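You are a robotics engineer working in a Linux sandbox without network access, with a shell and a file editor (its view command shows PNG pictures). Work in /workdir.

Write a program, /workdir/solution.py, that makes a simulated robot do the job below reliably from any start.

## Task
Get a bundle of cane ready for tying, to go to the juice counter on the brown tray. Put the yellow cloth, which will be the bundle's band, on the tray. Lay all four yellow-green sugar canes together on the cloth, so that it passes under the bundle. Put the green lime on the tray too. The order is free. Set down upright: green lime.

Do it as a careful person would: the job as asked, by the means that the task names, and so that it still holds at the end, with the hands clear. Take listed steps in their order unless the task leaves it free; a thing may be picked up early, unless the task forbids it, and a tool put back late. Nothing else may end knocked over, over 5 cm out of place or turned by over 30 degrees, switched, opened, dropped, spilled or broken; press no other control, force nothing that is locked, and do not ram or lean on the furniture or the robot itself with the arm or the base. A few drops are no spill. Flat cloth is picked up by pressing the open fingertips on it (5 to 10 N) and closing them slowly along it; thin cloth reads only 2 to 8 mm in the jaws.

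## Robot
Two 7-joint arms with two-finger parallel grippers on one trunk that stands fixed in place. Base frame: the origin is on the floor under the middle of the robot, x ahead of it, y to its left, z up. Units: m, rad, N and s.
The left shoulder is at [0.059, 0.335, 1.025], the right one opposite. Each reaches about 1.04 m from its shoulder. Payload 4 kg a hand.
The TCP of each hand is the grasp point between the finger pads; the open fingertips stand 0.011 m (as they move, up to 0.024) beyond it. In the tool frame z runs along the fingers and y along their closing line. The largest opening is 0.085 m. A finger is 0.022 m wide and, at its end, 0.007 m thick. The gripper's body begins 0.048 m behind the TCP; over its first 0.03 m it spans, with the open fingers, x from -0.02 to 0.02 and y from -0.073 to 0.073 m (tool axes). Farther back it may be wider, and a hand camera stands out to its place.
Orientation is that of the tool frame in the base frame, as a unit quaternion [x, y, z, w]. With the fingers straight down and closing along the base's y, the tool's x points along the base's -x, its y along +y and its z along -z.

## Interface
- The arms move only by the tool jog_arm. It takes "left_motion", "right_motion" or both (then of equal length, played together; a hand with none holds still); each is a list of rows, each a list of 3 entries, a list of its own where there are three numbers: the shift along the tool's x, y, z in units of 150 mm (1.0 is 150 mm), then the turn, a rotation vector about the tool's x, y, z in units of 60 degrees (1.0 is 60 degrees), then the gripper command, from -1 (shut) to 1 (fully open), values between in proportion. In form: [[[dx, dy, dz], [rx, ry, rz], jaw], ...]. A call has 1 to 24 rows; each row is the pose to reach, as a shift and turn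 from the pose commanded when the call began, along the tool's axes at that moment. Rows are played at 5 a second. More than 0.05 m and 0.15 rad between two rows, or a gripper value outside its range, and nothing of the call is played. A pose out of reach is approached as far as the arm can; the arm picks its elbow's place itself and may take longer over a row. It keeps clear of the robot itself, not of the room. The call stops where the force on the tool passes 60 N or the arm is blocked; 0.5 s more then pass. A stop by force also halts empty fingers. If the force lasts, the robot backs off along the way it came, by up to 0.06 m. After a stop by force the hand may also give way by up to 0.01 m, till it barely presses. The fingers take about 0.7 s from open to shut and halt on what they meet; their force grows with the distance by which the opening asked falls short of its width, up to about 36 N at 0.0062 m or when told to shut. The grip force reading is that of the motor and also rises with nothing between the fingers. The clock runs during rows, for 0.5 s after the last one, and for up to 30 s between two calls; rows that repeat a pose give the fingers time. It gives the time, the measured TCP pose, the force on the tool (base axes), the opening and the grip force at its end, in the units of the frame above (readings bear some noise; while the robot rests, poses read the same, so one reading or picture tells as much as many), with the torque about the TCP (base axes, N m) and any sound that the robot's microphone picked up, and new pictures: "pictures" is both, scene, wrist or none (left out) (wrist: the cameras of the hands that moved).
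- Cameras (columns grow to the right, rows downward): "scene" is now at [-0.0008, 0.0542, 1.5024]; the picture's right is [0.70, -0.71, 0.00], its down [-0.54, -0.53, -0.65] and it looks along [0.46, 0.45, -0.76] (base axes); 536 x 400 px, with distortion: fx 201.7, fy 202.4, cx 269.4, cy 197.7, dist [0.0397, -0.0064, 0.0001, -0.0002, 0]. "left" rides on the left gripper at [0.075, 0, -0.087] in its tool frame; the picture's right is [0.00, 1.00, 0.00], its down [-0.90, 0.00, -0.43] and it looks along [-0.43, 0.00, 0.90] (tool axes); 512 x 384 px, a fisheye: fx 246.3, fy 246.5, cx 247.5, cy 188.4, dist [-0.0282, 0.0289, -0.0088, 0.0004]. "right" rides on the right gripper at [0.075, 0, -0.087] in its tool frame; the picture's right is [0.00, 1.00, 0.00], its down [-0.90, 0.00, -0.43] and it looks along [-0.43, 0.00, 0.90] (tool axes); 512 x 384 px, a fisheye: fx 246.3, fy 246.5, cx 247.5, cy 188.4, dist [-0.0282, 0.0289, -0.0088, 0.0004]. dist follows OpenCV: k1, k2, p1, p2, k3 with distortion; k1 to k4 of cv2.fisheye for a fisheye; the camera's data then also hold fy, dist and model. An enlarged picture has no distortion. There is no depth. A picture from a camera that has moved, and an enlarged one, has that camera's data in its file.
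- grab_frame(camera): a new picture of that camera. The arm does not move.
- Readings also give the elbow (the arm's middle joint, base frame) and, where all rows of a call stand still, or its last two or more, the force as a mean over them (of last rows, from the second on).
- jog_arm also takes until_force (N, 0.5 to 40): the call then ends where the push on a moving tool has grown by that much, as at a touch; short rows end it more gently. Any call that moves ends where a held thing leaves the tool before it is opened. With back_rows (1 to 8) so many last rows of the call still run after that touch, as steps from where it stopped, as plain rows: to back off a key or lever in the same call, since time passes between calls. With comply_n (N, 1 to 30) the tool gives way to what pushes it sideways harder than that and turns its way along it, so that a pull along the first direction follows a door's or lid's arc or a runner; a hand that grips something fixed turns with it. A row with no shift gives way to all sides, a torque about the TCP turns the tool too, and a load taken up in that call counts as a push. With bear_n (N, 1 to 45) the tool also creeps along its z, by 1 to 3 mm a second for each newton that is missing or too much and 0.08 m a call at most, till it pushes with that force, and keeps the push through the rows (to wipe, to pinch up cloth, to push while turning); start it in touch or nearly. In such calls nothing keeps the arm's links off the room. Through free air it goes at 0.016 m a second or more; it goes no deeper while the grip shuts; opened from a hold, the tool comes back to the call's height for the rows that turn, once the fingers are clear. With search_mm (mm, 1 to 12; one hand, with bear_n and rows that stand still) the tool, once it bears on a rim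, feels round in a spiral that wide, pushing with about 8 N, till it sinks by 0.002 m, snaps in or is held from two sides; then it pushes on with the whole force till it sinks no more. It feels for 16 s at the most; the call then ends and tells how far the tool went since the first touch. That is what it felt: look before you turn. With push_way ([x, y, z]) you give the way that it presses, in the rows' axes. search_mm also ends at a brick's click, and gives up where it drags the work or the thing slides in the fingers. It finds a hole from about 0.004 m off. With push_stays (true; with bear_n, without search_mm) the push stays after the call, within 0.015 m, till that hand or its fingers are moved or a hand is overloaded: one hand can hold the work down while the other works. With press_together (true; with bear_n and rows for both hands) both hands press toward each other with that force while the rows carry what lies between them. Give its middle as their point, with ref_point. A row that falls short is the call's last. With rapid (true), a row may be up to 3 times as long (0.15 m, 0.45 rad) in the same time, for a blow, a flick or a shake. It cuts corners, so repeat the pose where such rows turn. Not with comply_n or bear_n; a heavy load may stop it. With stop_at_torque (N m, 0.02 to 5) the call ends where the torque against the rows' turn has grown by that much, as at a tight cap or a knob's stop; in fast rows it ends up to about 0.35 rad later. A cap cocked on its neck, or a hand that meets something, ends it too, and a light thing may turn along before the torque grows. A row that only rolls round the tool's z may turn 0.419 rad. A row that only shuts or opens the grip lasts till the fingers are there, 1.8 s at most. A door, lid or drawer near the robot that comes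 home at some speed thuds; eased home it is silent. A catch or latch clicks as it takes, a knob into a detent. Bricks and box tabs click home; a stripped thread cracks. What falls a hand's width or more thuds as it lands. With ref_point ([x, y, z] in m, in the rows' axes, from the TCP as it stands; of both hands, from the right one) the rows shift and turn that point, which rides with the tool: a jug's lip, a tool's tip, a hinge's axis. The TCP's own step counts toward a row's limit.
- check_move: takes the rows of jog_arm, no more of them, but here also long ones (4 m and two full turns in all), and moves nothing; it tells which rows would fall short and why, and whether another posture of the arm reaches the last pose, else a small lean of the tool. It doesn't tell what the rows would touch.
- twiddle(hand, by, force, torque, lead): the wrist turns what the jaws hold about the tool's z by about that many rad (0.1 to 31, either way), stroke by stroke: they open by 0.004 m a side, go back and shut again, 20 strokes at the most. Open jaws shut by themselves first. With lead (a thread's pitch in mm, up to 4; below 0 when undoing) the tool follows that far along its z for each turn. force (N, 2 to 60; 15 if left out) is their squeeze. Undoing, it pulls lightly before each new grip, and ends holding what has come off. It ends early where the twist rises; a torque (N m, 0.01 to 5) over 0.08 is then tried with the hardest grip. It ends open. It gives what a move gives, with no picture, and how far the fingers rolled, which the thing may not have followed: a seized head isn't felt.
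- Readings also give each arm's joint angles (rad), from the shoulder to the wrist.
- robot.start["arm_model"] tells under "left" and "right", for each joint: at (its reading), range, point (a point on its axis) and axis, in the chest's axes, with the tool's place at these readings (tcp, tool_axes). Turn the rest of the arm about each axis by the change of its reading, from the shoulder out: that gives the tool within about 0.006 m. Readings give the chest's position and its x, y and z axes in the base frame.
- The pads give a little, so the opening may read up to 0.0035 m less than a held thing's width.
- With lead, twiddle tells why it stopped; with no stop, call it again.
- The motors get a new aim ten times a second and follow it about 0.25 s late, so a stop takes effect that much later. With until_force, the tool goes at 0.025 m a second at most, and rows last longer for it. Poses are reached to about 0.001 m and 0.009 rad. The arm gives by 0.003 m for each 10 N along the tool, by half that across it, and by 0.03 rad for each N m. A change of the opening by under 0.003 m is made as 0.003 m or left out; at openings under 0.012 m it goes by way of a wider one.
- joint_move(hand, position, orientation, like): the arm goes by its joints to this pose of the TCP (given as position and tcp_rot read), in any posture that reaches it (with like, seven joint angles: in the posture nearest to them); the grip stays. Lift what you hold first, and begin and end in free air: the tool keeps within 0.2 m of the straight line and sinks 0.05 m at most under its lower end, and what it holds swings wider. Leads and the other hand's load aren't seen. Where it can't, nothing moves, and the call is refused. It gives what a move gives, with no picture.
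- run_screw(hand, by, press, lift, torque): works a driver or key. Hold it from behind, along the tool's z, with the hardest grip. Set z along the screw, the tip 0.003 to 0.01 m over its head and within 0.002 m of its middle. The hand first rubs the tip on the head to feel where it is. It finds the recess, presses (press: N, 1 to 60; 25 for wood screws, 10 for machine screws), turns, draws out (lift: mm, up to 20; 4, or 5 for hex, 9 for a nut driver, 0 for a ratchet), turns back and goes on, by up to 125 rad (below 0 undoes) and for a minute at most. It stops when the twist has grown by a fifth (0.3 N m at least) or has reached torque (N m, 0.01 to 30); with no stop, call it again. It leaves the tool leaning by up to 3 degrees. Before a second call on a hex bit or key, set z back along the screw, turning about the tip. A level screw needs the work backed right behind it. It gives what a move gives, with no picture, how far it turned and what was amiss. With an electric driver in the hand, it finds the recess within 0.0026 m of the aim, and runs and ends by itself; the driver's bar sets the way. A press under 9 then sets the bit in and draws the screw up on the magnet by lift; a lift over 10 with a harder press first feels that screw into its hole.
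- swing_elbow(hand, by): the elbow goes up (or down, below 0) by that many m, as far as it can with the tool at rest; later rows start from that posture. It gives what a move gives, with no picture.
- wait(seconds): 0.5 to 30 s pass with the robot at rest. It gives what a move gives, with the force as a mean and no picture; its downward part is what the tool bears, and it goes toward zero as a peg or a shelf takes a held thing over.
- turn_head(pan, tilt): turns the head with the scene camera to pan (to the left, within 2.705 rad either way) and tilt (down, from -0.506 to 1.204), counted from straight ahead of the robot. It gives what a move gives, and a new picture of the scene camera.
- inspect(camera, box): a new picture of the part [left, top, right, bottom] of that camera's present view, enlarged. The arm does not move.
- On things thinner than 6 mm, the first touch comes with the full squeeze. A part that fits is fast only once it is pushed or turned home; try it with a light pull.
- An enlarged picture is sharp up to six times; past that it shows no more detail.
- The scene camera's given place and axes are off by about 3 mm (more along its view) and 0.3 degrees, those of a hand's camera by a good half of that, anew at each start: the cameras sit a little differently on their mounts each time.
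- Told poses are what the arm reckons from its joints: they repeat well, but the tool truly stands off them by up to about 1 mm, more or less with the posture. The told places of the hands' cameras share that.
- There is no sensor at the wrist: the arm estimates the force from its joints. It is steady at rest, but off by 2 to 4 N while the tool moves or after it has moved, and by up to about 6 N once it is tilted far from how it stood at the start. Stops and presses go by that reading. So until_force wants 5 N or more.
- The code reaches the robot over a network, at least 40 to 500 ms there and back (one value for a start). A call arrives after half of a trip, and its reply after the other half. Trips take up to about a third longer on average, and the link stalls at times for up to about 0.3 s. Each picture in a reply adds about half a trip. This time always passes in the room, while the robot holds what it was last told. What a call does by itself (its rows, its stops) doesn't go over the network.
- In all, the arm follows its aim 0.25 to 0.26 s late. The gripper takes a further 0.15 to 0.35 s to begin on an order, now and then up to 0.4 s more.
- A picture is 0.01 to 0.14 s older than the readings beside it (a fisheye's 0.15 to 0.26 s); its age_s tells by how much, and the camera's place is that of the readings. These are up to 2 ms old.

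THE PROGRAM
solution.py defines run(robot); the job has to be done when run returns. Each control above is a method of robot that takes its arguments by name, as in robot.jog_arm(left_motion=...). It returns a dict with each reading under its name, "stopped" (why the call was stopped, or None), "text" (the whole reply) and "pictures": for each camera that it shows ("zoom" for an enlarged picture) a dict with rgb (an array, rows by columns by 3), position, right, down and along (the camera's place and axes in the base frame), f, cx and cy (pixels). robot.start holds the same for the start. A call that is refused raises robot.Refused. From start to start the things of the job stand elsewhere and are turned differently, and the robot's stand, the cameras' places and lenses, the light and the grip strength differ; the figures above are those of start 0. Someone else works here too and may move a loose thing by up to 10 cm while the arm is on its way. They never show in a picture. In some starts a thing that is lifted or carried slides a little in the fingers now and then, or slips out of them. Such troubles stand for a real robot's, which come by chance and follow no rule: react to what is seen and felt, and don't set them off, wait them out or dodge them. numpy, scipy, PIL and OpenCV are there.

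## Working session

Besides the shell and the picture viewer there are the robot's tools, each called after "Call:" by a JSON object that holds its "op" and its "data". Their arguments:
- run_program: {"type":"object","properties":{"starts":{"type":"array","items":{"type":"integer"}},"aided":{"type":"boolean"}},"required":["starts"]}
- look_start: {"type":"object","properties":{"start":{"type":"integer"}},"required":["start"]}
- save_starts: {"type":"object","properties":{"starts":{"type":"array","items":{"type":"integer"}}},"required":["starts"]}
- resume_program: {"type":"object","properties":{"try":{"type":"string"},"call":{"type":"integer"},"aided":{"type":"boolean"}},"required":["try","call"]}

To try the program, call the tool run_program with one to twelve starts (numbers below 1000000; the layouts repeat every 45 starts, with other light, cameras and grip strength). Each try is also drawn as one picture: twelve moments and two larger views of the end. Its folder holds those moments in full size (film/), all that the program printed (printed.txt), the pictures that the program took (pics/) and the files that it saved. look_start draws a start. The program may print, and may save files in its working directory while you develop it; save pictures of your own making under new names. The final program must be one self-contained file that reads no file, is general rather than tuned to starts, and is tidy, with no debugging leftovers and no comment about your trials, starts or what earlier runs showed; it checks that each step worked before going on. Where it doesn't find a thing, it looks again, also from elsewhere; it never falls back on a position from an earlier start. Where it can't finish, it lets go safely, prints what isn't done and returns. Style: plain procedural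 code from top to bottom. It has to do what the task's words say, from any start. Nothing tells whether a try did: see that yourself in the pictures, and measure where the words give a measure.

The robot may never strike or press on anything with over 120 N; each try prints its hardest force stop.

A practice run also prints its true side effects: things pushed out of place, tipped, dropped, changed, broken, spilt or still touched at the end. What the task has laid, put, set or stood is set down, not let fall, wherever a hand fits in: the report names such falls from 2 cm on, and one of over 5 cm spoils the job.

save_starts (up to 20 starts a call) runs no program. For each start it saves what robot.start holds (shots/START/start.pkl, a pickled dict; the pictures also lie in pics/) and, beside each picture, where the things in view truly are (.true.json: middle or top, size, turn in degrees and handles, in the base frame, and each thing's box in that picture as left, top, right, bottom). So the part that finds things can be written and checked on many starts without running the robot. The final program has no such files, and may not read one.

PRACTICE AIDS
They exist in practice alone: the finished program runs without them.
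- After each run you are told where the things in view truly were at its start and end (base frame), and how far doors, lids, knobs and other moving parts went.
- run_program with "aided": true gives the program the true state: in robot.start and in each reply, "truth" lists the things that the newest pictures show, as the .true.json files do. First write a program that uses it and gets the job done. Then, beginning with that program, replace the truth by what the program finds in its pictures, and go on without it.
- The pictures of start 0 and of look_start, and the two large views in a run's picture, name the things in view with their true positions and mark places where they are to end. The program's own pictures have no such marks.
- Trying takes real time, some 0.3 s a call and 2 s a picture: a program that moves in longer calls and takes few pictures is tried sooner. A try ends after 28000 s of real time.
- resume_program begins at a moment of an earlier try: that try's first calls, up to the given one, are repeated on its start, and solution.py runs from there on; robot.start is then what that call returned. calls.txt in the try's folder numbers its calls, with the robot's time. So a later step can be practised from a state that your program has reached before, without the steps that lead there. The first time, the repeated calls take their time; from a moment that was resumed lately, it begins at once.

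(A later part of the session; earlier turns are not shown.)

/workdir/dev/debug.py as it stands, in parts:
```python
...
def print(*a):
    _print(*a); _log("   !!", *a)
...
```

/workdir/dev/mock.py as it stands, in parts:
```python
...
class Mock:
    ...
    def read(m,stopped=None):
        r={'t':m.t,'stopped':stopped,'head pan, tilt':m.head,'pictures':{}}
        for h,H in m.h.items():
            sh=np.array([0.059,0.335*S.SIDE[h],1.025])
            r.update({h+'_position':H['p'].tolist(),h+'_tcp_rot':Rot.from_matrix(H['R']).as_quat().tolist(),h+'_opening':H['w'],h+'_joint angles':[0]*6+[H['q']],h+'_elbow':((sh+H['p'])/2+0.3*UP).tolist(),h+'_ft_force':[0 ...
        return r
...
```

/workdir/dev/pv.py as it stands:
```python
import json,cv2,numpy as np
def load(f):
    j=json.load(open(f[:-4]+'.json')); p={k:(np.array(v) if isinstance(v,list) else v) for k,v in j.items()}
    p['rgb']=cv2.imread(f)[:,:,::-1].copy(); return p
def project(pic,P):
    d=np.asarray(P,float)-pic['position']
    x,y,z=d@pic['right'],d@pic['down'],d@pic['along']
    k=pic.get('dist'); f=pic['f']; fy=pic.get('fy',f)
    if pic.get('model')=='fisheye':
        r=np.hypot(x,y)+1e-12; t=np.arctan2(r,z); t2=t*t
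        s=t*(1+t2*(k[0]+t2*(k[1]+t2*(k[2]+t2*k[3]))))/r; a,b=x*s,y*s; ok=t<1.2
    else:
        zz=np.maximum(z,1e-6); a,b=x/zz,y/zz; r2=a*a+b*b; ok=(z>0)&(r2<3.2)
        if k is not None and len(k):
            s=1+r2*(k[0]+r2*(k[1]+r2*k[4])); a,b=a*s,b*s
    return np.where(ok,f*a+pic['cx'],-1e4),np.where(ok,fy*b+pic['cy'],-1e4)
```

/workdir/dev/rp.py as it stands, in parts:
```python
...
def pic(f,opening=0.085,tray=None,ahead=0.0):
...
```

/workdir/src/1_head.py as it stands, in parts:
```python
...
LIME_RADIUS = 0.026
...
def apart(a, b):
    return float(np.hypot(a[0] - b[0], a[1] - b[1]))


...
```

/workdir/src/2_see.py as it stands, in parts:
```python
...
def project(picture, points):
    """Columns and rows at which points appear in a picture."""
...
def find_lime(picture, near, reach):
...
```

View /tmp/v.png

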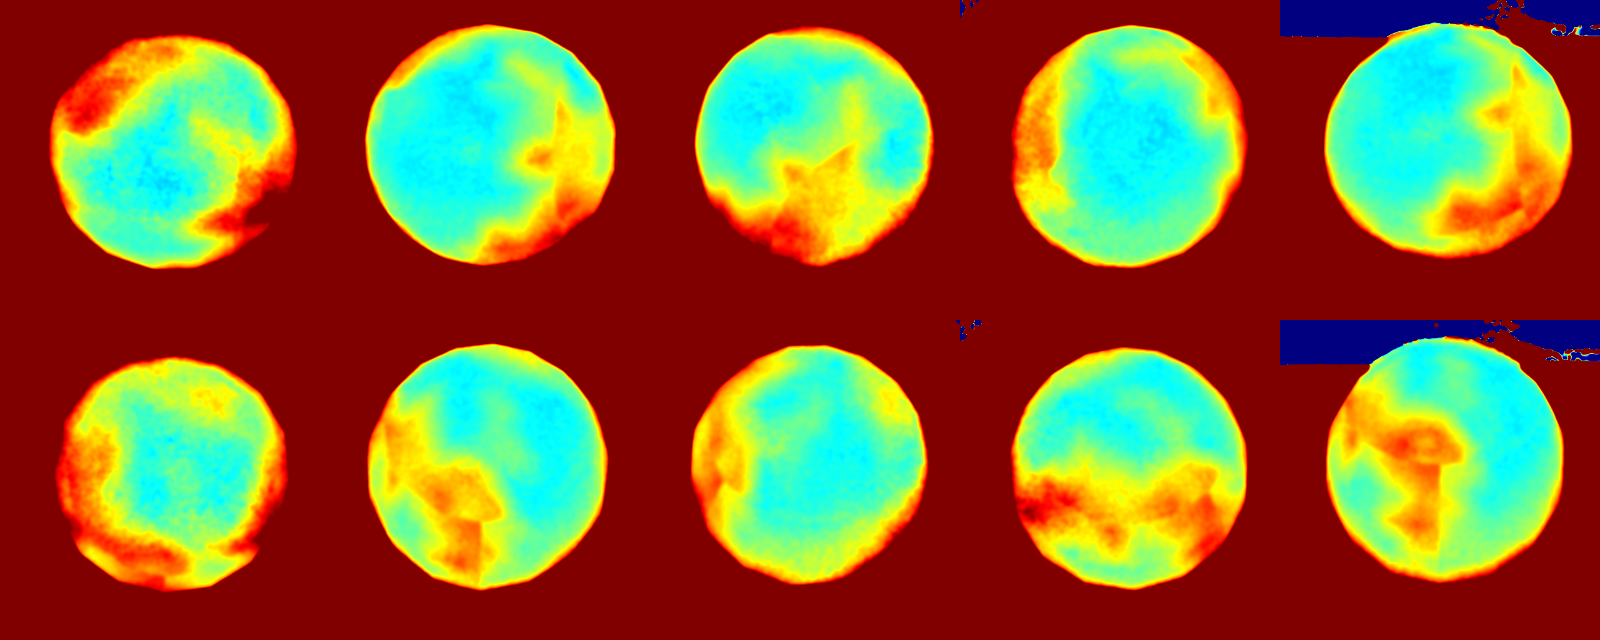

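```bash
cd /workdir; cat > dev/peel0.py <<'E'
import glob,re,pickle
exec(open('/workdir/dev/rp.py').read())
lon,lat=np.meshgrid(np.radians(np.arange(-180,180,3.0)),np.radians(np.arange(88.5,-90,-3.0)))
N=np.dstack([np.cos(lat)*np.cos(lon),np.cos(lat)*np.sin(lon),np.sin(lat)])
out=[]
for d in sorted(glob.glob('runs/029_*')+glob.glob('runs/020_*')+glob.glob('runs/023_*')):
    T=[(np.array(eval(m[0])),float(m[1]),float(m[2])) for m in re.findall(r'L(\[[^\]]*\]) y(\S+) t(\S+)',open(d+'/log.txt').read())]
    done={}
    for f in sorted(glob.glob(d+'/pics/*_left.png')+glob.glob(d+'/pics/*_right.png')):
        j=json.load(open(f[:-4]+'.json')); e=np.array(j['position'])
        for k,(c,y,t) in enumerate(T):
            D=np.linalg.norm(c-e)
            if t>3 or c[2]>0.94 or D>0.33 or (c-e)@np.array(j['along'])/D<0.7 or done.get(k,0)>=2: continue
            P=pic(f,tray={'kind':'tray','at':c,'yaw':0} if c[2]>0.928 else None)
            L=find_lime(P,c,0.03)
            if not L or apart(L['at'],c)>0.012 or L['shown']<0.9: continue
            done[k]=done.get(k,0)+1
            W=N@Rotation.from_euler('z',y,degrees=True).as_matrix().T
            pts=L['at']+LIME_RADIUS*W; s=e-pts; cos=np.sum(s*W,-1)/np.linalg.norm(s,axis=-1)
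            u,v=(a.astype(np.float32) for a in project(P,pts))
            rgb=cv2.remap(cv2.GaussianBlur(P['rgb'].astype(np.float32),(0,0),0.003*P['f']/D*0.6),u,v,cv2.INTER_LINEAR)
            out.append(dict(f=f,rgb=rgb,cos=cos,cast=P['cast'],D=D,W=W))
pickle.dump(out,open('/tmp/peel.pkl','wb')); print(len(out))
E
python3 dev/peel0.py; cat > /tmp/t.py <<'E'
import pickle,numpy as np,cv2
D=pickle.load(open('/tmp/peel.pkl','rb'))
def val(d):
    lin=(d['rgb']/255/np.exp([d['cast'][0],0,d['cast'][1]]))**2.2
    return (lin[...,0]-lin[...,2])/np.maximum(lin[...,1]-lin[...,2],1e-4)
V=np.array([np.where(d['cos']>0.5,val(d),np.nan) for d in D])
M=np.nanmedian(V,0)
res=[]
for d,v in zip(D,V):
    ok=np.isfinite(v)&np.isfinite(M); a=np.polyfit(M[ok],v[ok],1)
    res.append((np.corrcoef(v[ok],M[ok])[0,1],a[0],np.mean(v[ok]-M[ok])))
res=np.array(res); print('corr',np.percentile(res[:,0],[0,5,25,50,75]).round(2),'gain',np.percentile(res[:,1],[5,50,95]).round(2),'offset',np.percentile(res[:,2],[5,50,95]).round(3))
np.save('/tmp/M.npy',M)
def im(v,s): 
    o=cv2.applyColorMap(np.clip(np.nan_to_num((v-0.1)/0.4)*255,0,255).astype(np.uint8),cv2.COLORMAP_JET); o[~np.isfinite(v)]=0; return cv2.resize(o,None,fx=s,fy=s,interpolation=cv2.INTER_NEAREST)
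cv2.imwrite('/tmp/v.png',np.vstack([im(M,8)[:400]]+[np.hstack([im(V[i*19+k*4],2)[:100] for k in range(4)]) for i in range(4)]))
E
python3 /tmp/t.py 2>&1 | grep -v -i warn
```

```text
93
  M=np.nanmedian(V,0)
corr [0.57 0.85 0.93 0.95 0.96] gain [0.88 0.99 1.24] offset [-0.013  0.001  0.02 ]
```

View /tmp/v.png

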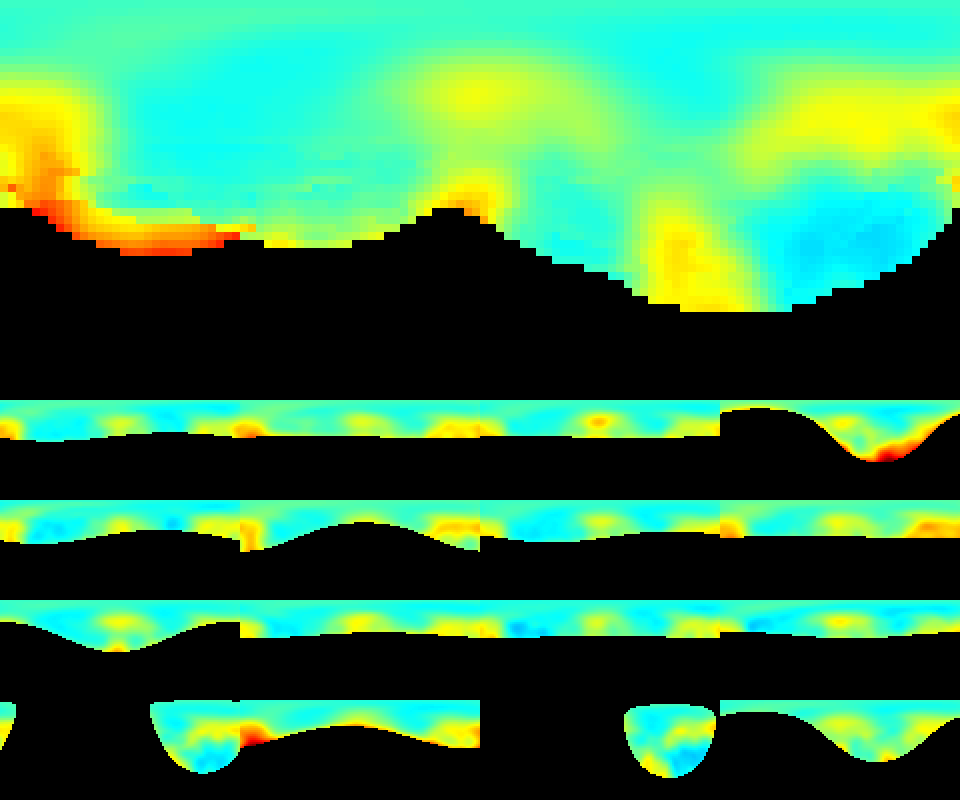

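```bash
cd /workdir && cat dev/build.sh && wc -l src/*.py && cat src/1_head.py && cat src/2_see.py
```

```text
#!/bin/bash
cd /workdir; cat src/1_head.py src/2_see.py src/3_job.py > solution.py
[ -n "$1" ] && cat "$@" >> solution.py
python3 -m pyflakes solution.py 2>/dev/null; wc -l solution.py
  349 src/1_head.py
  313 src/2_see.py
  609 src/3_job.py
 1271 total
"""Get a bundle of cane ready for tying.

The cloth is drawn onto the tray by one corner and squared up, the lime is set down beside it, and
the four canes are laid across the cloth and pushed together. What the hand at the tray cannot reach
is first brought nearer by the other hand. The tray is looked at after every step, and what is seen
there decides the next one.

Lengths are in m and angles in rad, in the base frame. A thing is a dict with its "kind", its middle
"at" and its "yaw", the direction of its first size. A waypoint is (position, rotation, opening).
"""
from itertools import permutations

import cv2
import numpy as np
from scipy.ndimage import gaussian_filter1d
from scipy.optimize import least_squares
from scipy.spatial.transform import Rotation

UP = np.array([0.0, 0.0, 1.0])

# The things
COUNTER = 0.90
TRAY_FLOOR = COUNTER + 0.004
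TRAY_RIM = COUNTER + 0.018
RIM_WIDTH = 0.0205
CLOTH_THICKNESS = 0.0015
CANE_RADIUS = 0.0145
LIME_RADIUS = 0.026
CANES = 4
HALF_SIZE = {"tray": (0.2065, 0.1565), "cloth": (0.11, 0.11), "cane": (0.13, CANE_RADIUS),
             "lime": (LIME_RADIUS, LIME_RADIUS), "bottle": (0.03, 0.055),
             "nozzle": (0.022, 0.011), "spout": (0.11, 0.011), "dispenser": (0.06, 0.085), "wall": (0.05, 2.0)}
HEIGHTS = {"tray": (0, 0.91), "cane": (0, 0.92), "bottle": (0, 1.17), "nozzle": (1.09, 1.2), "spout": (1.145, 1.3),
           "dispenser": (1.26, 1.5), "wall": (0, 2.0)}

# The dispenser on the wall, whose spout juts out low over the counter
BUTTON_HEIGHT = 1.345
SIGN_ABOVE_BUTTON = 0.076
BEHIND_BUTTON = {"nozzle": -0.14, "spout": -0.02, "dispenser": 0.055, "wall": 0.16}

# The robot
SIDE = {"left": 1, "right": -1}
OTHER = {"left": "right", "right": "left"}
WRIST_TO_TCP = 0.309
WRIST_REACH = (0.27, 0.71)
STRETCHED_REACH = 0.733
LEAST_TILT, MOST_TILT, STRETCHED_TILT = 0.15, 1.15, 1.25
FULL_OPENING = 0.085
HALF_FINGER = 0.011
FINGER_THICKNESS = 0.007
CAMERA_AT = np.array([0.075, 0.0, -0.087])
CAMERA_ALONG = np.array([-0.43, 0.0, 0.90])
HAND_BALLS = np.array([  # x, y, z in the tool frame and radius: fingers, knuckles, cameras, body, wrist
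    (0, -0.035, 0.005, 0.012), (0, 0.035, 0.005, 0.012), (0, -0.052, -0.04, 0.018), (0, 0.052, -0.04, 0.018),
    (0, -0.052, -0.08, 0.018), (0, 0.052, -0.08, 0.018), (0.083, 0, -0.101, 0.019), (0.06, -0.03, -0.155, 0.019),
    (0.06, 0, -0.155, 0.019), (0.06, 0.03, -0.155, 0.019), (-0.036, 0, -0.104, 0.024), (0, 0, -0.125, 0.04),
    (0, 0, -0.17, 0.04), (0, 0, -0.215, 0.04), (0, 0, -0.26, 0.046), (0, 0, -0.31, 0.06)])

# The handling
TRAVEL_HEIGHT = COUNTER + 0.1
CARRY_LIFT = 0.046
SAFE_GAP = 0.025
LEAST_ROOM = -0.02  # the boxes and balls that stand for the things and the hand are generous
GRIP_TILT = 0.3
SLOT_PITCH = 0.042  # a cane and room for a finger
PINCH_INSET = 0.028
PINCH_LIFT = 0.06
ENTRY_SKEW = 0.4
ENTRY_DEPTH = {1: 0.07, -1: 0.04}

state = {}  # the last reading, the things as last seen, and counts of the attempts made


class Trouble(Exception):
    """A step went wrong: the hands let go and the counter is looked at anew."""


# ---------------------------------------------------------------- geometry

def unit(heading):
    return np.array([np.cos(heading), np.sin(heading), 0.0])


def heading_of(vector):
    return float(np.arctan2(vector[1], vector[0]))


def wrap(angle, period=2 * np.pi):
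    return (angle + period / 2) % period - period / 2


def at_height(point, z):
    return np.array([point[0], point[1], z])


def apart(a, b):
    return float(np.hypot(a[0] - b[0], a[1] - b[1]))


def local(points, origin, heading):
    """Offsets of points from the origin: along the heading, and to its left."""
    offset = np.asarray(points)[..., :2] - origin[:2]
    return offset @ unit(heading)[:2], offset @ unit(heading + np.pi / 2)[:2]


def box_distance(points, thing):
    """Distance of points from a thing's outline seen from above; below 0 inside."""
    along, across = local(points, thing["at"], thing["yaw"])
    half = HALF_SIZE[thing["kind"]]
    dx, dy = np.abs(along) - half[0], np.abs(across) - half[1]
    return np.hypot(np.maximum(dx, 0), np.maximum(dy, 0)) + np.minimum(np.maximum(dx, dy), 0)


def obstacle_distance(points, thing):
    """Like box_distance, but of the tray only the rim counts, with a margin."""
    distance = box_distance(points, thing)
    return np.abs(distance + RIM_WIDTH / 2) - RIM_WIDTH / 2 - 0.004 if thing["kind"] == "tray" else distance


def gap(thing, other):
    """Free space between a cane or the lime and another thing."""
    length, radius = HALF_SIZE[thing["kind"]]
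    axis = thing["at"] + np.linspace(-1, 1, 25)[:, None] * (length - radius) * unit(thing["yaw"])
    return box_distance(axis, other).min() - radius


def on_tray(point, margin=0.0):
    return state["tray"] is not None and box_distance(point, state["tray"]) < -margin


def support_height(point):
    return TRAY_FLOOR if on_tray(point) else COUNTER


# ---------------------------------------------------------------- moving

def pose(hand):
    reading = state["reading"]
    return np.array(reading[hand + "_position"]), Rotation.from_quat(reading[hand + "_tcp_rot"]).as_matrix()


def opening_of(hand):
    return state["reading"][hand + "_opening"]


def holds(hand):
    """Whether something keeps the jaws wider than they were told."""
    asked = state["jaw"][hand]
    return opening_of(hand) > asked + (0.004 if asked else 0.0003)


def radial(hand, point):
    return heading_of(point - state["shoulder"][hand])


def tool_frame(heading, tilt):
    """Fingers down, leaning forward along the heading and closing across it; the camera is on top."""
    return Rotation.from_euler("ZY", [heading, -tilt]).as_matrix() @ np.diag([1.0, -1.0, -1.0])


def fingertip_reach(opening):
    """How far the fingertips stand beyond the TCP."""
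    return float(np.interp(opening, [0, 0.03, 0.05, 0.07, 0.085], [0.0237, 0.023, 0.0205, 0.016, 0.011]))


def tips_at(point, rotation, opening):
    """Waypoint with the lowest edge of the fingertips at the point."""
    drop = HALF_FINGER * abs(rotation[2, 0]) + (opening / 2 + FINGER_THICKNESS) * abs(rotation[2, 1])
    return point - fingertip_reach(opening) * rotation[:, 2] + drop * UP, rotation, opening


def raised(waypoint, height):
    return waypoint[0] + height * UP, waypoint[1], waypoint[2]


def here(hand):
    return (*pose(hand), state["jaw"][hand])


def wrist_of(position, rotation):
    return position - WRIST_TO_TCP * rotation[:, 2]


def reaches(hand, position, rotation, farthest=WRIST_REACH[1]):
    return WRIST_REACH[0] < np.linalg.norm(wrist_of(position, rotation) - state["shoulder"][hand]) < farthest


def least_tilt(hand, point, heading, lowest=LEAST_TILT):
    """The least tilt at which the fingers get to the point and a little above it; inf if none will do."""
    for tilt in np.arange(lowest, MOST_TILT, 0.02):
        rotation = tool_frame(heading, tilt)
        if reaches(hand, point + 0.05 * UP - 0.015 * rotation[:, 2], rotation):
            return tilt
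    return np.inf


def looking_at(hand, target, heading, liked_tilt, distance):
    """Waypoint with the target in the middle of the hand's picture.

    The wrist keeps well away from the shoulder's axis, near which the arm would wind up.
    """
    options = []
    for tilt in np.arange(0, MOST_TILT + 0.15, 0.03):
        rotation = tool_frame(heading, tilt)
        position = target - rotation @ (distance * CAMERA_ALONG + CAMERA_AT)
        cramped = max(0, 0.43 - apart(wrist_of(position, rotation), state["shoulder"][hand]))
        cost = abs(tilt - liked_tilt) + 10 * cramped if reaches(hand, position, rotation) else 10 - tilt
        options.append((cost, (position, rotation, FULL_OPENING)))
    return min(options, key=lambda option: option[0])[1]


def standby(hand):
    """Waypoint out of the head's view of the counter, and far from the wall."""
    position = state["shoulder"][hand] + 0.42 * unit(state["ahead"] + 0.45 * SIDE[hand])
    return at_height(position, COUNTER + 0.21), tool_frame(state["ahead"], 0.0), FULL_OPENING


def ball_centres(waypoint):
    return waypoint[0] + HAND_BALLS[:, :3] @ waypoint[1].T


def clearances(path, things):
    """Free space between the hand and the things, every centimetre along a path."""
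    centres = np.concatenate([np.linspace(ball_centres(a), ball_centres(b), int(np.linalg.norm(b[0] - a[0]) / 0.01) + 2)
                              for a, b in zip(path, path[1:])])
    gaps = np.ones(len(centres))
    for thing in things:
        low, high = HEIGHTS[thing["kind"]]
        level, upright = obstacle_distance(centres, thing), np.maximum(low - centres[..., 2], centres[..., 2] - high)
        outside = np.hypot(np.maximum(level, 0), np.maximum(upright, 0)) + np.minimum(np.maximum(level, upright), 0)
        gaps = np.minimum(gaps, (outside - HAND_BALLS[:, 3]).min(axis=1))
    return gaps


def tall_things():
    return state["fixtures"] + ([state["bottle"]] if state["bottle"] else [])


def drawn_forward(points):
    """The shift, straight away from the wall, that brings the points in front of the spout."""
    if not state["fixtures"]:
        return np.zeros(3)
    nozzle = state["fixtures"][0]
    return -max(0, np.max(local(points, nozzle["at"], nozzle["yaw"])[0]) + 0.07) * unit(nozzle["yaw"])


def ways_out(waypoint, height):
    """Ways up to that height: straight up, up and then away from the wall, or away and then up."""
    position, rotation, opening = waypoint
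    up, away = max(0, height - position[2]) * UP, drawn_forward(ball_centres(waypoint))
    clear = np.minimum(up, 0.01)
    return [[(position + shift, rotation, opening) for shift in shifts]
            for shifts in ((0, up), (0, up, up + away), (0, clear, clear + away, up + away))]


def way_to(hand, waypoint, height=TRAVEL_HEIGHT):
    """Path to a waypoint over the low things and round the tall ones."""
    def cost(path):
        gaps = clearances(path, tall_things())
        return np.maximum(0, SAFE_GAP + 0.01 - gaps).sum() + 1e-4 * len(gaps)

    path = min((out + back[::-1] for out in ways_out(here(hand), height) for back in ways_out(waypoint, height)),
               key=cost)
    return [b for a, b in zip(path, path[1:-1]) if np.linalg.norm(b[0] - a[0]) > 0.003] + [waypoint]


def rows_along(hand, path, step):
    """The path cut into short rows; the tool rolls the way that suits its last joint."""
    position, rotation = pose(hand)
    joint = state["reading"][hand + "_joint angles"][6]
    rows = []
    for goal, goal_rotation, opening in path:
        turn = Rotation.from_matrix(rotation.T @ goal_rotation)
        roll = min(2 * np.arctan2(*turn.as_quat()[2:]) + 2 * np.pi * np.arange(-1, 2),
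                   key=lambda angle: abs(joint + SIDE[hand] * angle) + 0.5 * abs(angle))
        swing = (turn * Rotation.from_rotvec([0, 0, -roll])).as_rotvec()
        count = int(max(np.linalg.norm(goal - position) / step, np.hypot(np.linalg.norm(swing), roll) / 0.14)) + 1
        for share in np.arange(1, count + 1) / count:
            part = Rotation.from_rotvec(share * swing) * Rotation.from_rotvec([0, 0, share * roll])
            rows.append((position + share * (goal - position), rotation @ part.as_matrix(), opening))
        position, rotation, joint = goal, goal_rotation, joint + SIDE[hand] * roll
    return rows


def jog_row(base, row):
    return [(base[1].T @ (row[0] - base[0]) / 0.15).tolist(),
            (Rotation.from_matrix(base[1].T @ row[1]).as_rotvec() / np.radians(60)).tolist(),
            float(np.clip(2 * row[2] / FULL_OPENING - 1, -1, 1))]


def move(robot, paths, step=0.045, pictures="none", miss=0.03, **guard):
    """Take each hand in paths through its waypoints. Only a guarded move may end early."""
    rows = {hand: rows_along(hand, path, step) for hand, path in paths.items()}
    count = max(map(len, rows.values())) + (0 if guard else 2)
    rows = {hand: rows[hand] + rows[hand][-1:] * (count - len(rows[hand])) for hand in rows}
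    base = {hand: pose(hand) for hand in rows}
    for first in range(0, count, 24):
        last = min(first + 24, count)
        motions = {hand + "_motion": [jog_row(base[hand], row) for row in rows[hand][first:last]] for hand in rows}
        reply = state["reading"] = robot.jog_arm(**motions, pictures=pictures if last == count else "none", **guard)
        base = {hand: rows[hand][last - 1] for hand in rows}
        state["jaw"].update({hand: base[hand][2] for hand in rows})
        if reply["stopped"] and guard:
            return
        if reply["stopped"]:
            raise Trouble(reply["stopped"])
    for hand in rows:
        if not guard and np.linalg.norm(pose(hand)[0] - base[hand][0]) > miss:
            raise Trouble(f"the {hand} hand fell short")


def untwist(robot, hand):
    """Bring an arm back to its plain posture, elbow up, if its joints have wound away from that."""
    def plain(position, rotation):
        return [-SIDE[hand] * radial(hand, wrist_of(position, rotation)), 0.5, 0, 1.4, 0, 1.0, 0]

    joints = np.array(state["reading"][hand + "_joint angles"])
    if joints[1] > 0 and joints[5] > 0.25 and np.abs(joints - plain(*pose(hand)))[[0, 2, 4]].max() < 1.0:
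        return
    position, rotation, _ = standby(hand)
    move(robot, {hand: way_to(hand, standby(hand))}, miss=np.inf)
    try:
        state["reading"] = robot.swing_elbow(hand=hand, by=0.3)
        state["reading"] = robot.joint_move(hand=hand, position=position.tolist(), like=plain(position, rotation),
                                            orientation=Rotation.from_matrix(rotation).as_quat().tolist())
    except robot.Refused as refusal:
        print(f"the {hand} arm keeps its posture: {refusal}")


def set_jaws(robot, hand, opening):
    """Open or shut the jaws on the spot, and give them time to get there."""
    row = (*pose(hand), opening)
    state["reading"] = robot.jog_arm(**{hand + "_motion": [jog_row(row, row)]}, pictures="none")
    state["jaw"][hand] = opening


def feel_to(robot, hand, waypoint, slack):
    """Go on gently until the tool touches, and return how far short of the waypoint that was.

    The force reading wanders, so a touch more than slack before it is tried once more, a little harder.
    """
    for force in (5, 8):
        move(robot, {hand: [waypoint]}, step=0.005, until_force=force)
        short = np.linalg.norm(pose(hand)[0] - waypoint[0])
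        if short < slack:
            break
    return short


# ---------------------------------------------------------------- seeing

def project(picture, points):
    """Columns and rows at which points appear in a picture."""
    offset = np.asarray(points, float) - picture["position"]
    x, y, z = offset @ picture["right"], offset @ picture["down"], offset @ picture["along"]
< truncated lines 365-405 >
...cx"]), int(picture["cy"])), int(1.05 * picture["f"]), 0, -1)
    pixels = np.column_stack(project(picture, position + outline @ rotation.T))
    cv2.fillPoly(mask, [np.round(pixels).astype(np.int32)], 1)
    return cv2.dilate(mask, np.ones((7, 7), np.uint8))


def arms_mask(picture):
    """The pixels of the head's picture that the arms cover."""
    mask = np.zeros(picture["rgb"].shape[:2], np.uint8)
    for hand in SIDE:
        position, rotation = pose(hand)
        joints = [state["shoulder"][hand], np.array(state["reading"][hand + "_elbow"]),
                  wrist_of(position, rotation), position - 0.04 * rotation[:, 2]]
        for point in np.vstack([np.linspace(a, b, 12) for a, b in zip(joints, joints[1:])]):
            column, row = project(picture, point)
            depth = max(0.15, (point - picture["position"]) @ picture["along"])
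            cv2.circle(mask, (int(column), int(row)), int(0.06 * picture["f"] / depth), 1, -1)
    return mask


def latest_picture(camera):
    """That camera's picture in the last reading, made ready for top_view."""
    picture = dict(state["reading"]["pictures"][camera])
    picture["smooth"] = cv2.GaussianBlur(picture["rgb"].astype(np.float32), (0, 0), 0.6)
    picture["cast"] = state["cast"][camera] = colour_cast(picture["smooth"], state["cast"].get(camera))
    picture["hidden"] = arms_mask(picture) if camera == "scene" else gripper_mask(picture, camera)
    return picture


def colours_at(picture, points):
    """Masks of the colours that the picture shows in the directions of a grid of points."""
    columns, rows = (pixels.astype(np.float32) for pixels in project(picture, points))
    rgb = cv2.remap(picture["smooth"], columns, rows, cv2.INTER_LINEAR)
    known = cv2.remap(1 - picture["hidden"], columns, rows, cv2.INTER_NEAREST) > 0
    red, blue = chroma(rgb)
    red, yellow = red - picture["cast"][0], picture["cast"][1] - blue
    warm = (red > np.maximum(0.255 - 0.3 * yellow, -0.08)) | (rgb[..., 0] > 244)  # overexposure clips the red
    cloth = (yellow > 0.45) & warm & (red < 0.3 * yellow)
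    colours = {
        "cloth": cloth,
        "cane": (yellow > 0.27) & (yellow < 1.0) & (np.abs(red) < 0.1) & (red < 0.17 * yellow) & ~cloth,
        "lime": (yellow > 0.3) & (red < -0.22 * yellow) & (red > -0.9 * yellow),
        "tray": (red > 0.17) & (yellow > 0.15 * red) & (yellow < 1.15 * red),
        "deep brown": (red - 0.6 * yellow > 0.18) & (yellow > 0.3 * red) & (red < 0.6),
        "teal": (red < -0.3) & (yellow < -0.5 * red),
        "dark green": (red < -0.2) & (yellow > -0.2 * red) & (yellow < -red),
    }
    view = {kind: mask & known & (rgb.max(axis=2) > 14) for kind, mask in colours.items()}
    return dict(view, points=points, known=known, brightness=np.log(rgb.mean(axis=2) + 6), eye=picture["position"])


def top_view(picture, centre, reach, cell):
    """The level plane through centre as the picture shows it, sorted by colour."""
    steps = np.arange(-reach, reach, cell)
    x, y = np.meshgrid(centre[0] + steps, centre[1] + steps)
    return dict(colours_at(picture, np.dstack([x, y, np.full_like(x, centre[2])])), cell=cell)


def disc(diameter, cell):
    size = max(3, int(round(diameter / cell)) | 1)
    return cv2.getStructuringElement(cv2.MORPH_ELLIPSE, (size, size))


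def cleaned(view, kind):
    """A colour's mask without specks, thin fringes and pinholes."""
    mask = cv2.morphologyEx(view[kind].astype(np.uint8), cv2.MORPH_CLOSE, disc(0.004, view["cell"]))
    width = 0.005 if kind in ("tray", "teal") else 0.011
    return cv2.morphologyEx(mask, cv2.MORPH_OPEN, disc(width, view["cell"])) > 0


def shape_points(kind):
    """Points, about a thing's middle, whose hull is its shape."""
    length, width = HALF_SIZE[kind]
    turn = np.linspace(0, 2 * np.pi, 24, endpoint=False) + 0.01
    cos, sin = np.cos(turn), np.sin(turn)
    if kind == "lime":
        return length * np.array([(c * np.cos(up), s * np.cos(up), np.sin(up))
                                  for up in np.linspace(-1.4, 1.4, 13) for c, s in zip(cos, sin)])
    if kind == "cane":
        return np.array([(end, width * c, width * s) for end in (-length, length) for c, s in zip(cos, sin)])
    corner = 0.03 if kind == "tray" else 0.0
    return np.column_stack([np.sign(cos) * (length - corner) + corner * cos,
                            np.sign(sin) * (width - corner) + corner * sin, 0 * turn])


def outside_silhouette(points, shape, place, z, eye):
    """Distance of points on the plane z from the silhouette that a shape at (x, y, yaw) casts on it."""
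    cos, sin = np.cos(place[2]), np.sin(place[2])
    body = shape @ np.array([[cos, sin, 0], [-sin, cos, 0], [0, 0, 1]]) + [place[0], place[1], z]
    flat = eye[:2] + (body[:, :2] - eye[:2]) * ((z - eye[2]) / (body[:, 2:] - eye[2]))
    hull = flat[cv2.convexHull((flat - place[:2]).astype(np.float32), returnPoints=False)[:, 0]]
    sides = np.roll(hull, -1, axis=0) - hull
    normals = sides[:, ::-1] * [1, -1] / (np.linalg.norm(sides, axis=1, keepdims=True) + 1e-12)
    return (points[..., :2] @ normals.T - np.sum(normals * hull, axis=1)).max(axis=-1)


def best_match(view, kind, mask, cover):
    """Rough (x, y, yaw) at which the thing's box best fills the mask, and the share that it fills."""
    length, width = HALF_SIZE[kind]
    stride = max(1, int(round((0.004 if kind == "cane" else 0.009) / view["cell"])))
    cell = stride * view["cell"]
    margin = int(0.08 / view["cell"])
    crop = (slice(max(0, rows.min() - margin), rows.max() + margin, stride),
            slice(max(0, columns.min() - margin), columns.max() + margin, stride))
    hit = mask[crop].astype(np.float32)
    gain = hit - (view["known"] & (mask == 0) & ~cover)[crop]
    steps = np.arange(-int(np.hypot(length, width) / cell) - 3, int(np.hypot(length, width) / cell) + 4) * cell
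    grid = np.dstack(np.meshgrid(steps, steps))
    best = (-np.inf, None)
    for yaw in np.arange(0, np.pi / 2 if length == width else np.pi, 0.06):
        distance = box_distance(grid, {"kind": kind, "at": np.zeros(3), "yaw": yaw})
        inside = np.clip(0.5 - distance / cell, 0, 1).astype(np.float32)
        fringe = ((distance > cell) & (distance < 3 * cell)).astype(np.float32)
        score = (cv2.filter2D(gain, -1, inside, borderType=cv2.BORDER_CONSTANT)
                 - 0.4 * cv2.filter2D(hit, -1, fringe, borderType=cv2.BORDER_CONSTANT)) / inside.sum()
        peak = np.unravel_index(score.argmax(), score.shape)
        if score[peak] > best[0]:
            best = (score[peak], np.array([*view["points"][crop][peak][:2], yaw]))
    return best[1], best[0]


def fit_outline(view, kind, mask, cover, place):
    """The thing whose silhouette follows the mask's free edges, starting from a rough (x, y, yaw)."""
    z, shape, square = view["points"][0, 0, 2], shape_points(kind), np.ones((3, 3), np.uint8)
    free = view["known"] & ~mask & ~cover
    edge = ((mask & (cv2.dilate(free.astype(np.uint8), square) > 0))
            | (free & (cv2.dilate(mask.astype(np.uint8), square) > 0)))
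    points = view["points"][edge]
    for band in (0.02, 0.008):
        near = points[np.abs(outside_silhouette(points, shape, place, z, view["eye"])) < band]
        if len(near) < 12:
            return None
        near, start = near[::len(near) // 700 + 1], place
        place = start + least_squares(
            lambda step: np.r_[outside_silhouette(near, shape, start + step, z, view["eye"]), 0.05 * step],
            np.zeros(3), loss="soft_l1", f_scale=band / 5, x_scale=[1, 1, 8], max_nfev=20).x
    thing = {"kind": kind, "at": at_height(place, z), "yaw": place[2]}
    around = box_distance(view["points"], thing) < 0.05
    distance = np.full(mask.shape, 1.0)
    distance[around] = outside_silhouette(view["points"][around], shape, place, z, view["eye"])
    inside, fringe = distance < 0, (distance > 0.005) & (distance < 0.013)
    thing["shown"] = (inside & mask).sum() / max(1, inside.sum())
    thing["missing"] = (inside & free).sum() / max(1, inside.sum())
    thing["spill"] = (fringe & mask).sum() / max(1, fringe.sum())
    thing["cells"] = distance < -0.001
    return thing


def find_tray(picture, near, reach):
    view = top_view(picture, at_height(near, TRAY_RIM - 0.002), reach + 0.27, 0.002 + reach / 250)
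    mask = cleaned(view, "tray")
    if mask.sum() * view["cell"] ** 2 < 0.015:
        return None
    load = cleaned(view, "cloth") | cleaned(view, "cane") | cleaned(view, "lime")
    cover = cv2.dilate(load.astype(np.uint8), disc(0.015, view["cell"])) > 0
    weights = mask * np.where(view["deep brown"], 1.0, 0.25)  # reflections in the counter are paler
    tray = fit_outline(view, "tray", mask, cover, best_match(view, "tray", weights, cover)[0])
    return tray if tray and tray["shown"] > 0.15 and tray["missing"] < 0.3 and tray["spill"] < 0.4 else None


def find_cloth(picture, near, reach):
    """The cloth, with the "outline", "middle" and "area" (1 when open) of what shows of it."""
    view = top_view(picture, at_height(near, support_height(near) + CLOTH_THICKNESS), reach + 0.18,
                    0.002 + reach / 250)
    mask = cleaned(view, "cloth")
    if mask.sum() * view["cell"] ** 2 < 0.004:
        return None
    cover = cv2.dilate(cleaned(view, "cane").astype(np.uint8), disc(0.012, view["cell"])) > 0
    cloth = fit_outline(view, "cloth", mask, cover, best_match(view, "cloth", mask, cover)[0])
    if cloth is None or cloth["shown"] < 0.08:
        return None
    labels = cv2.connectedComponents(mask.astype(np.uint8))[1]
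    points = view["points"][np.isin(labels, np.unique(labels[mask & cloth["cells"]]))]
    cloth["outline"] = cv2.convexHull(points[:, :2].astype(np.float32))[:, 0].astype(float)
    cloth["middle"] = points.mean(axis=0)
    cloth["area"] = len(points) * view["cell"] ** 2 / (2 * HALF_SIZE["cloth"][0]) ** 2
    return cloth


def settled(thing, eye):
    """A cane or the lime, moved along the line of sight until it rests on what is under it."""
    z = support_height(thing["at"]) + HALF_SIZE[thing["kind"]][1]
    return dict(thing, at=eye + (thing["at"] - eye) * (z - eye[2]) / (thing["at"][2] - eye[2]))


def find_canes(picture, near, reach):
    view = top_view(picture, at_height(near, support_height(near) + CANE_RADIUS), reach + 0.16,
                    0.0015 + reach / 300)
    mask, cover = cleaned(view, "cane"), np.zeros_like(view["known"])
    grooves = cv2.morphologyEx(view["brightness"], cv2.MORPH_BLACKHAT, disc(0.006, view["cell"])) > 0.06
    mask &= ~(grooves & (cv2.morphologyEx(mask.astype(np.uint8), cv2.MORPH_OPEN, disc(0.045, view["cell"])) > 0))
    canes = []
    for _ in range(CANES + 2):
        if mask.sum() * view["cell"] ** 2 < 0.002:
            break
        place, share = best_match(view, "cane", mask, cover)
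        cane = fit_outline(view, "cane", mask, cover, place) if share > 0.2 else None
        if cane is None:
            break
        mask = cv2.morphologyEx((mask & ~cane["cells"]).astype(np.uint8), cv2.MORPH_OPEN,
                                disc(0.011, view["cell"])) > 0
        if cane["shown"] > 0.35 and cane["missing"] < 0.35:
            canes.append(settled(cane, view["eye"]))
    return canes


def find_lime(picture, near, reach):
    view = top_view(picture, at_height(near, support_height(near) + LIME_RADIUS), reach + 0.06,
                    0.001 + reach / 300)
    count, labels, stats, _ = cv2.connectedComponentsWithStats(cleaned(view, "lime").astype(np.uint8))
    limes = []
    for label in range(1, count):
        if not 0.0007 < stats[label, cv2.CC_STAT_AREA] * view["cell"] ** 2 < 0.007:
            continue
        blob = np.zeros(labels.shape, np.uint8)
        cv2.fillConvexPoly(blob, cv2.convexHull(cv2.findNonZero((labels == label).astype(np.uint8))), 1)
        place = np.array([*view["points"][blob > 0].mean(axis=0)[:2], 0.0])
        lime = fit_outline(view, "lime", blob > 0, np.zeros_like(view["known"]), place)
        if lime and lime["shown"] > 0.4 and lime["missing"] < 0.3 and lime["spill"] < 0.1:
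            limes.append(settled(lime, view["eye"]))
    return min(limes, key=lambda lime: lime["missing"] + lime["spill"], default=None)


def find_bottle(picture, near, reach):
    """The spray bottle, from the lower edge of its teal label."""
    view = top_view(picture, at_height(near, COUNTER + 0.012), reach, 0.003)
    points = view["points"][cleaned(view, "teal")]
    if len(points) < 150:
        return None
    distance = np.linalg.norm(points - view["eye"], axis=1)
    front = points[distance < np.percentile(distance, 1) + 0.025].mean(axis=0)
    foot = at_height(front + 0.008 * unit(heading_of(front - view["eye"])), COUNTER)
    return {"kind": "bottle", "at": foot, "yaw": state["fixtures"][0]["yaw"] if state["fixtures"] else state["ahead"]}


def square_to_wall(picture, heading):
    """The direction, nearest to the heading, that most of the room's level edges share or cross."""
    view = top_view(picture, at_height(0.7 * unit(state["ahead"]), COUNTER), 0.55, 0.004)
    dy, dx = np.gradient(cv2.GaussianBlur(view["brightness"], (0, 0), 2.0))
    weights = np.minimum(np.hypot(dx, dy), 0.05) * cv2.erode(view["known"].astype(np.uint8), disc(0.06, 0.004))
    votes, angles = np.histogram(np.arctan2(dy, dx) % (np.pi / 2), 180, (0, np.pi / 2), weights=weights)
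    return heading + wrap(angles[gaussian_filter1d(votes, 4, mode="wrap").argmax()] - heading, np.pi / 2)


def find_fixtures(picture):
    """The dispenser's parts and the wall. The spacing of its green button and sign tells the distance."""
    cell = 0.002
    headings, slopes = np.meshgrid(state["ahead"] + np.arange(-1.1, 1.1, cell), np.arange(-0.35, 0.05, cell))
    view = colours_at(picture, picture["position"] + np.dstack([np.cos(headings), np.sin(headings), slopes]))
    mask = cv2.morphologyEx(view["dark green"].astype(np.uint8), cv2.MORPH_CLOSE, disc(0.014, cell))
    blobs = []
    for contour in cv2.findContours(mask, cv2.RETR_EXTERNAL, cv2.CHAIN_APPROX_SIMPLE)[0]:
        moments = cv2.moments(cv2.convexHull(contour))
        if moments["m00"] > 100:
            blobs.append((headings[0, 0] + cell * moments["m10"] / moments["m00"],
                          slopes[0, 0] + cell * moments["m01"] / moments["m00"], moments["m00"] * cell ** 2))
    for (heading, slope, area), (sign_heading, sign_slope, sign_area) in permutations(blobs, 2):
        distance = SIGN_ABOVE_BUTTON / max(sign_slope - slope, 1e-3)
        button = picture["position"] + distance * (unit(heading) + slope * UP)
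        if abs(sign_heading - heading) < 0.02 and abs(button[2] - BUTTON_HEIGHT) < 0.03 and 4 < sign_area / area < 9:
            yaw = square_to_wall(picture, heading)
            return [{"kind": kind, "at": button + depth * unit(yaw), "yaw": yaw}
                    for kind, depth in BEHIND_BUTTON.items()]
    return []
```

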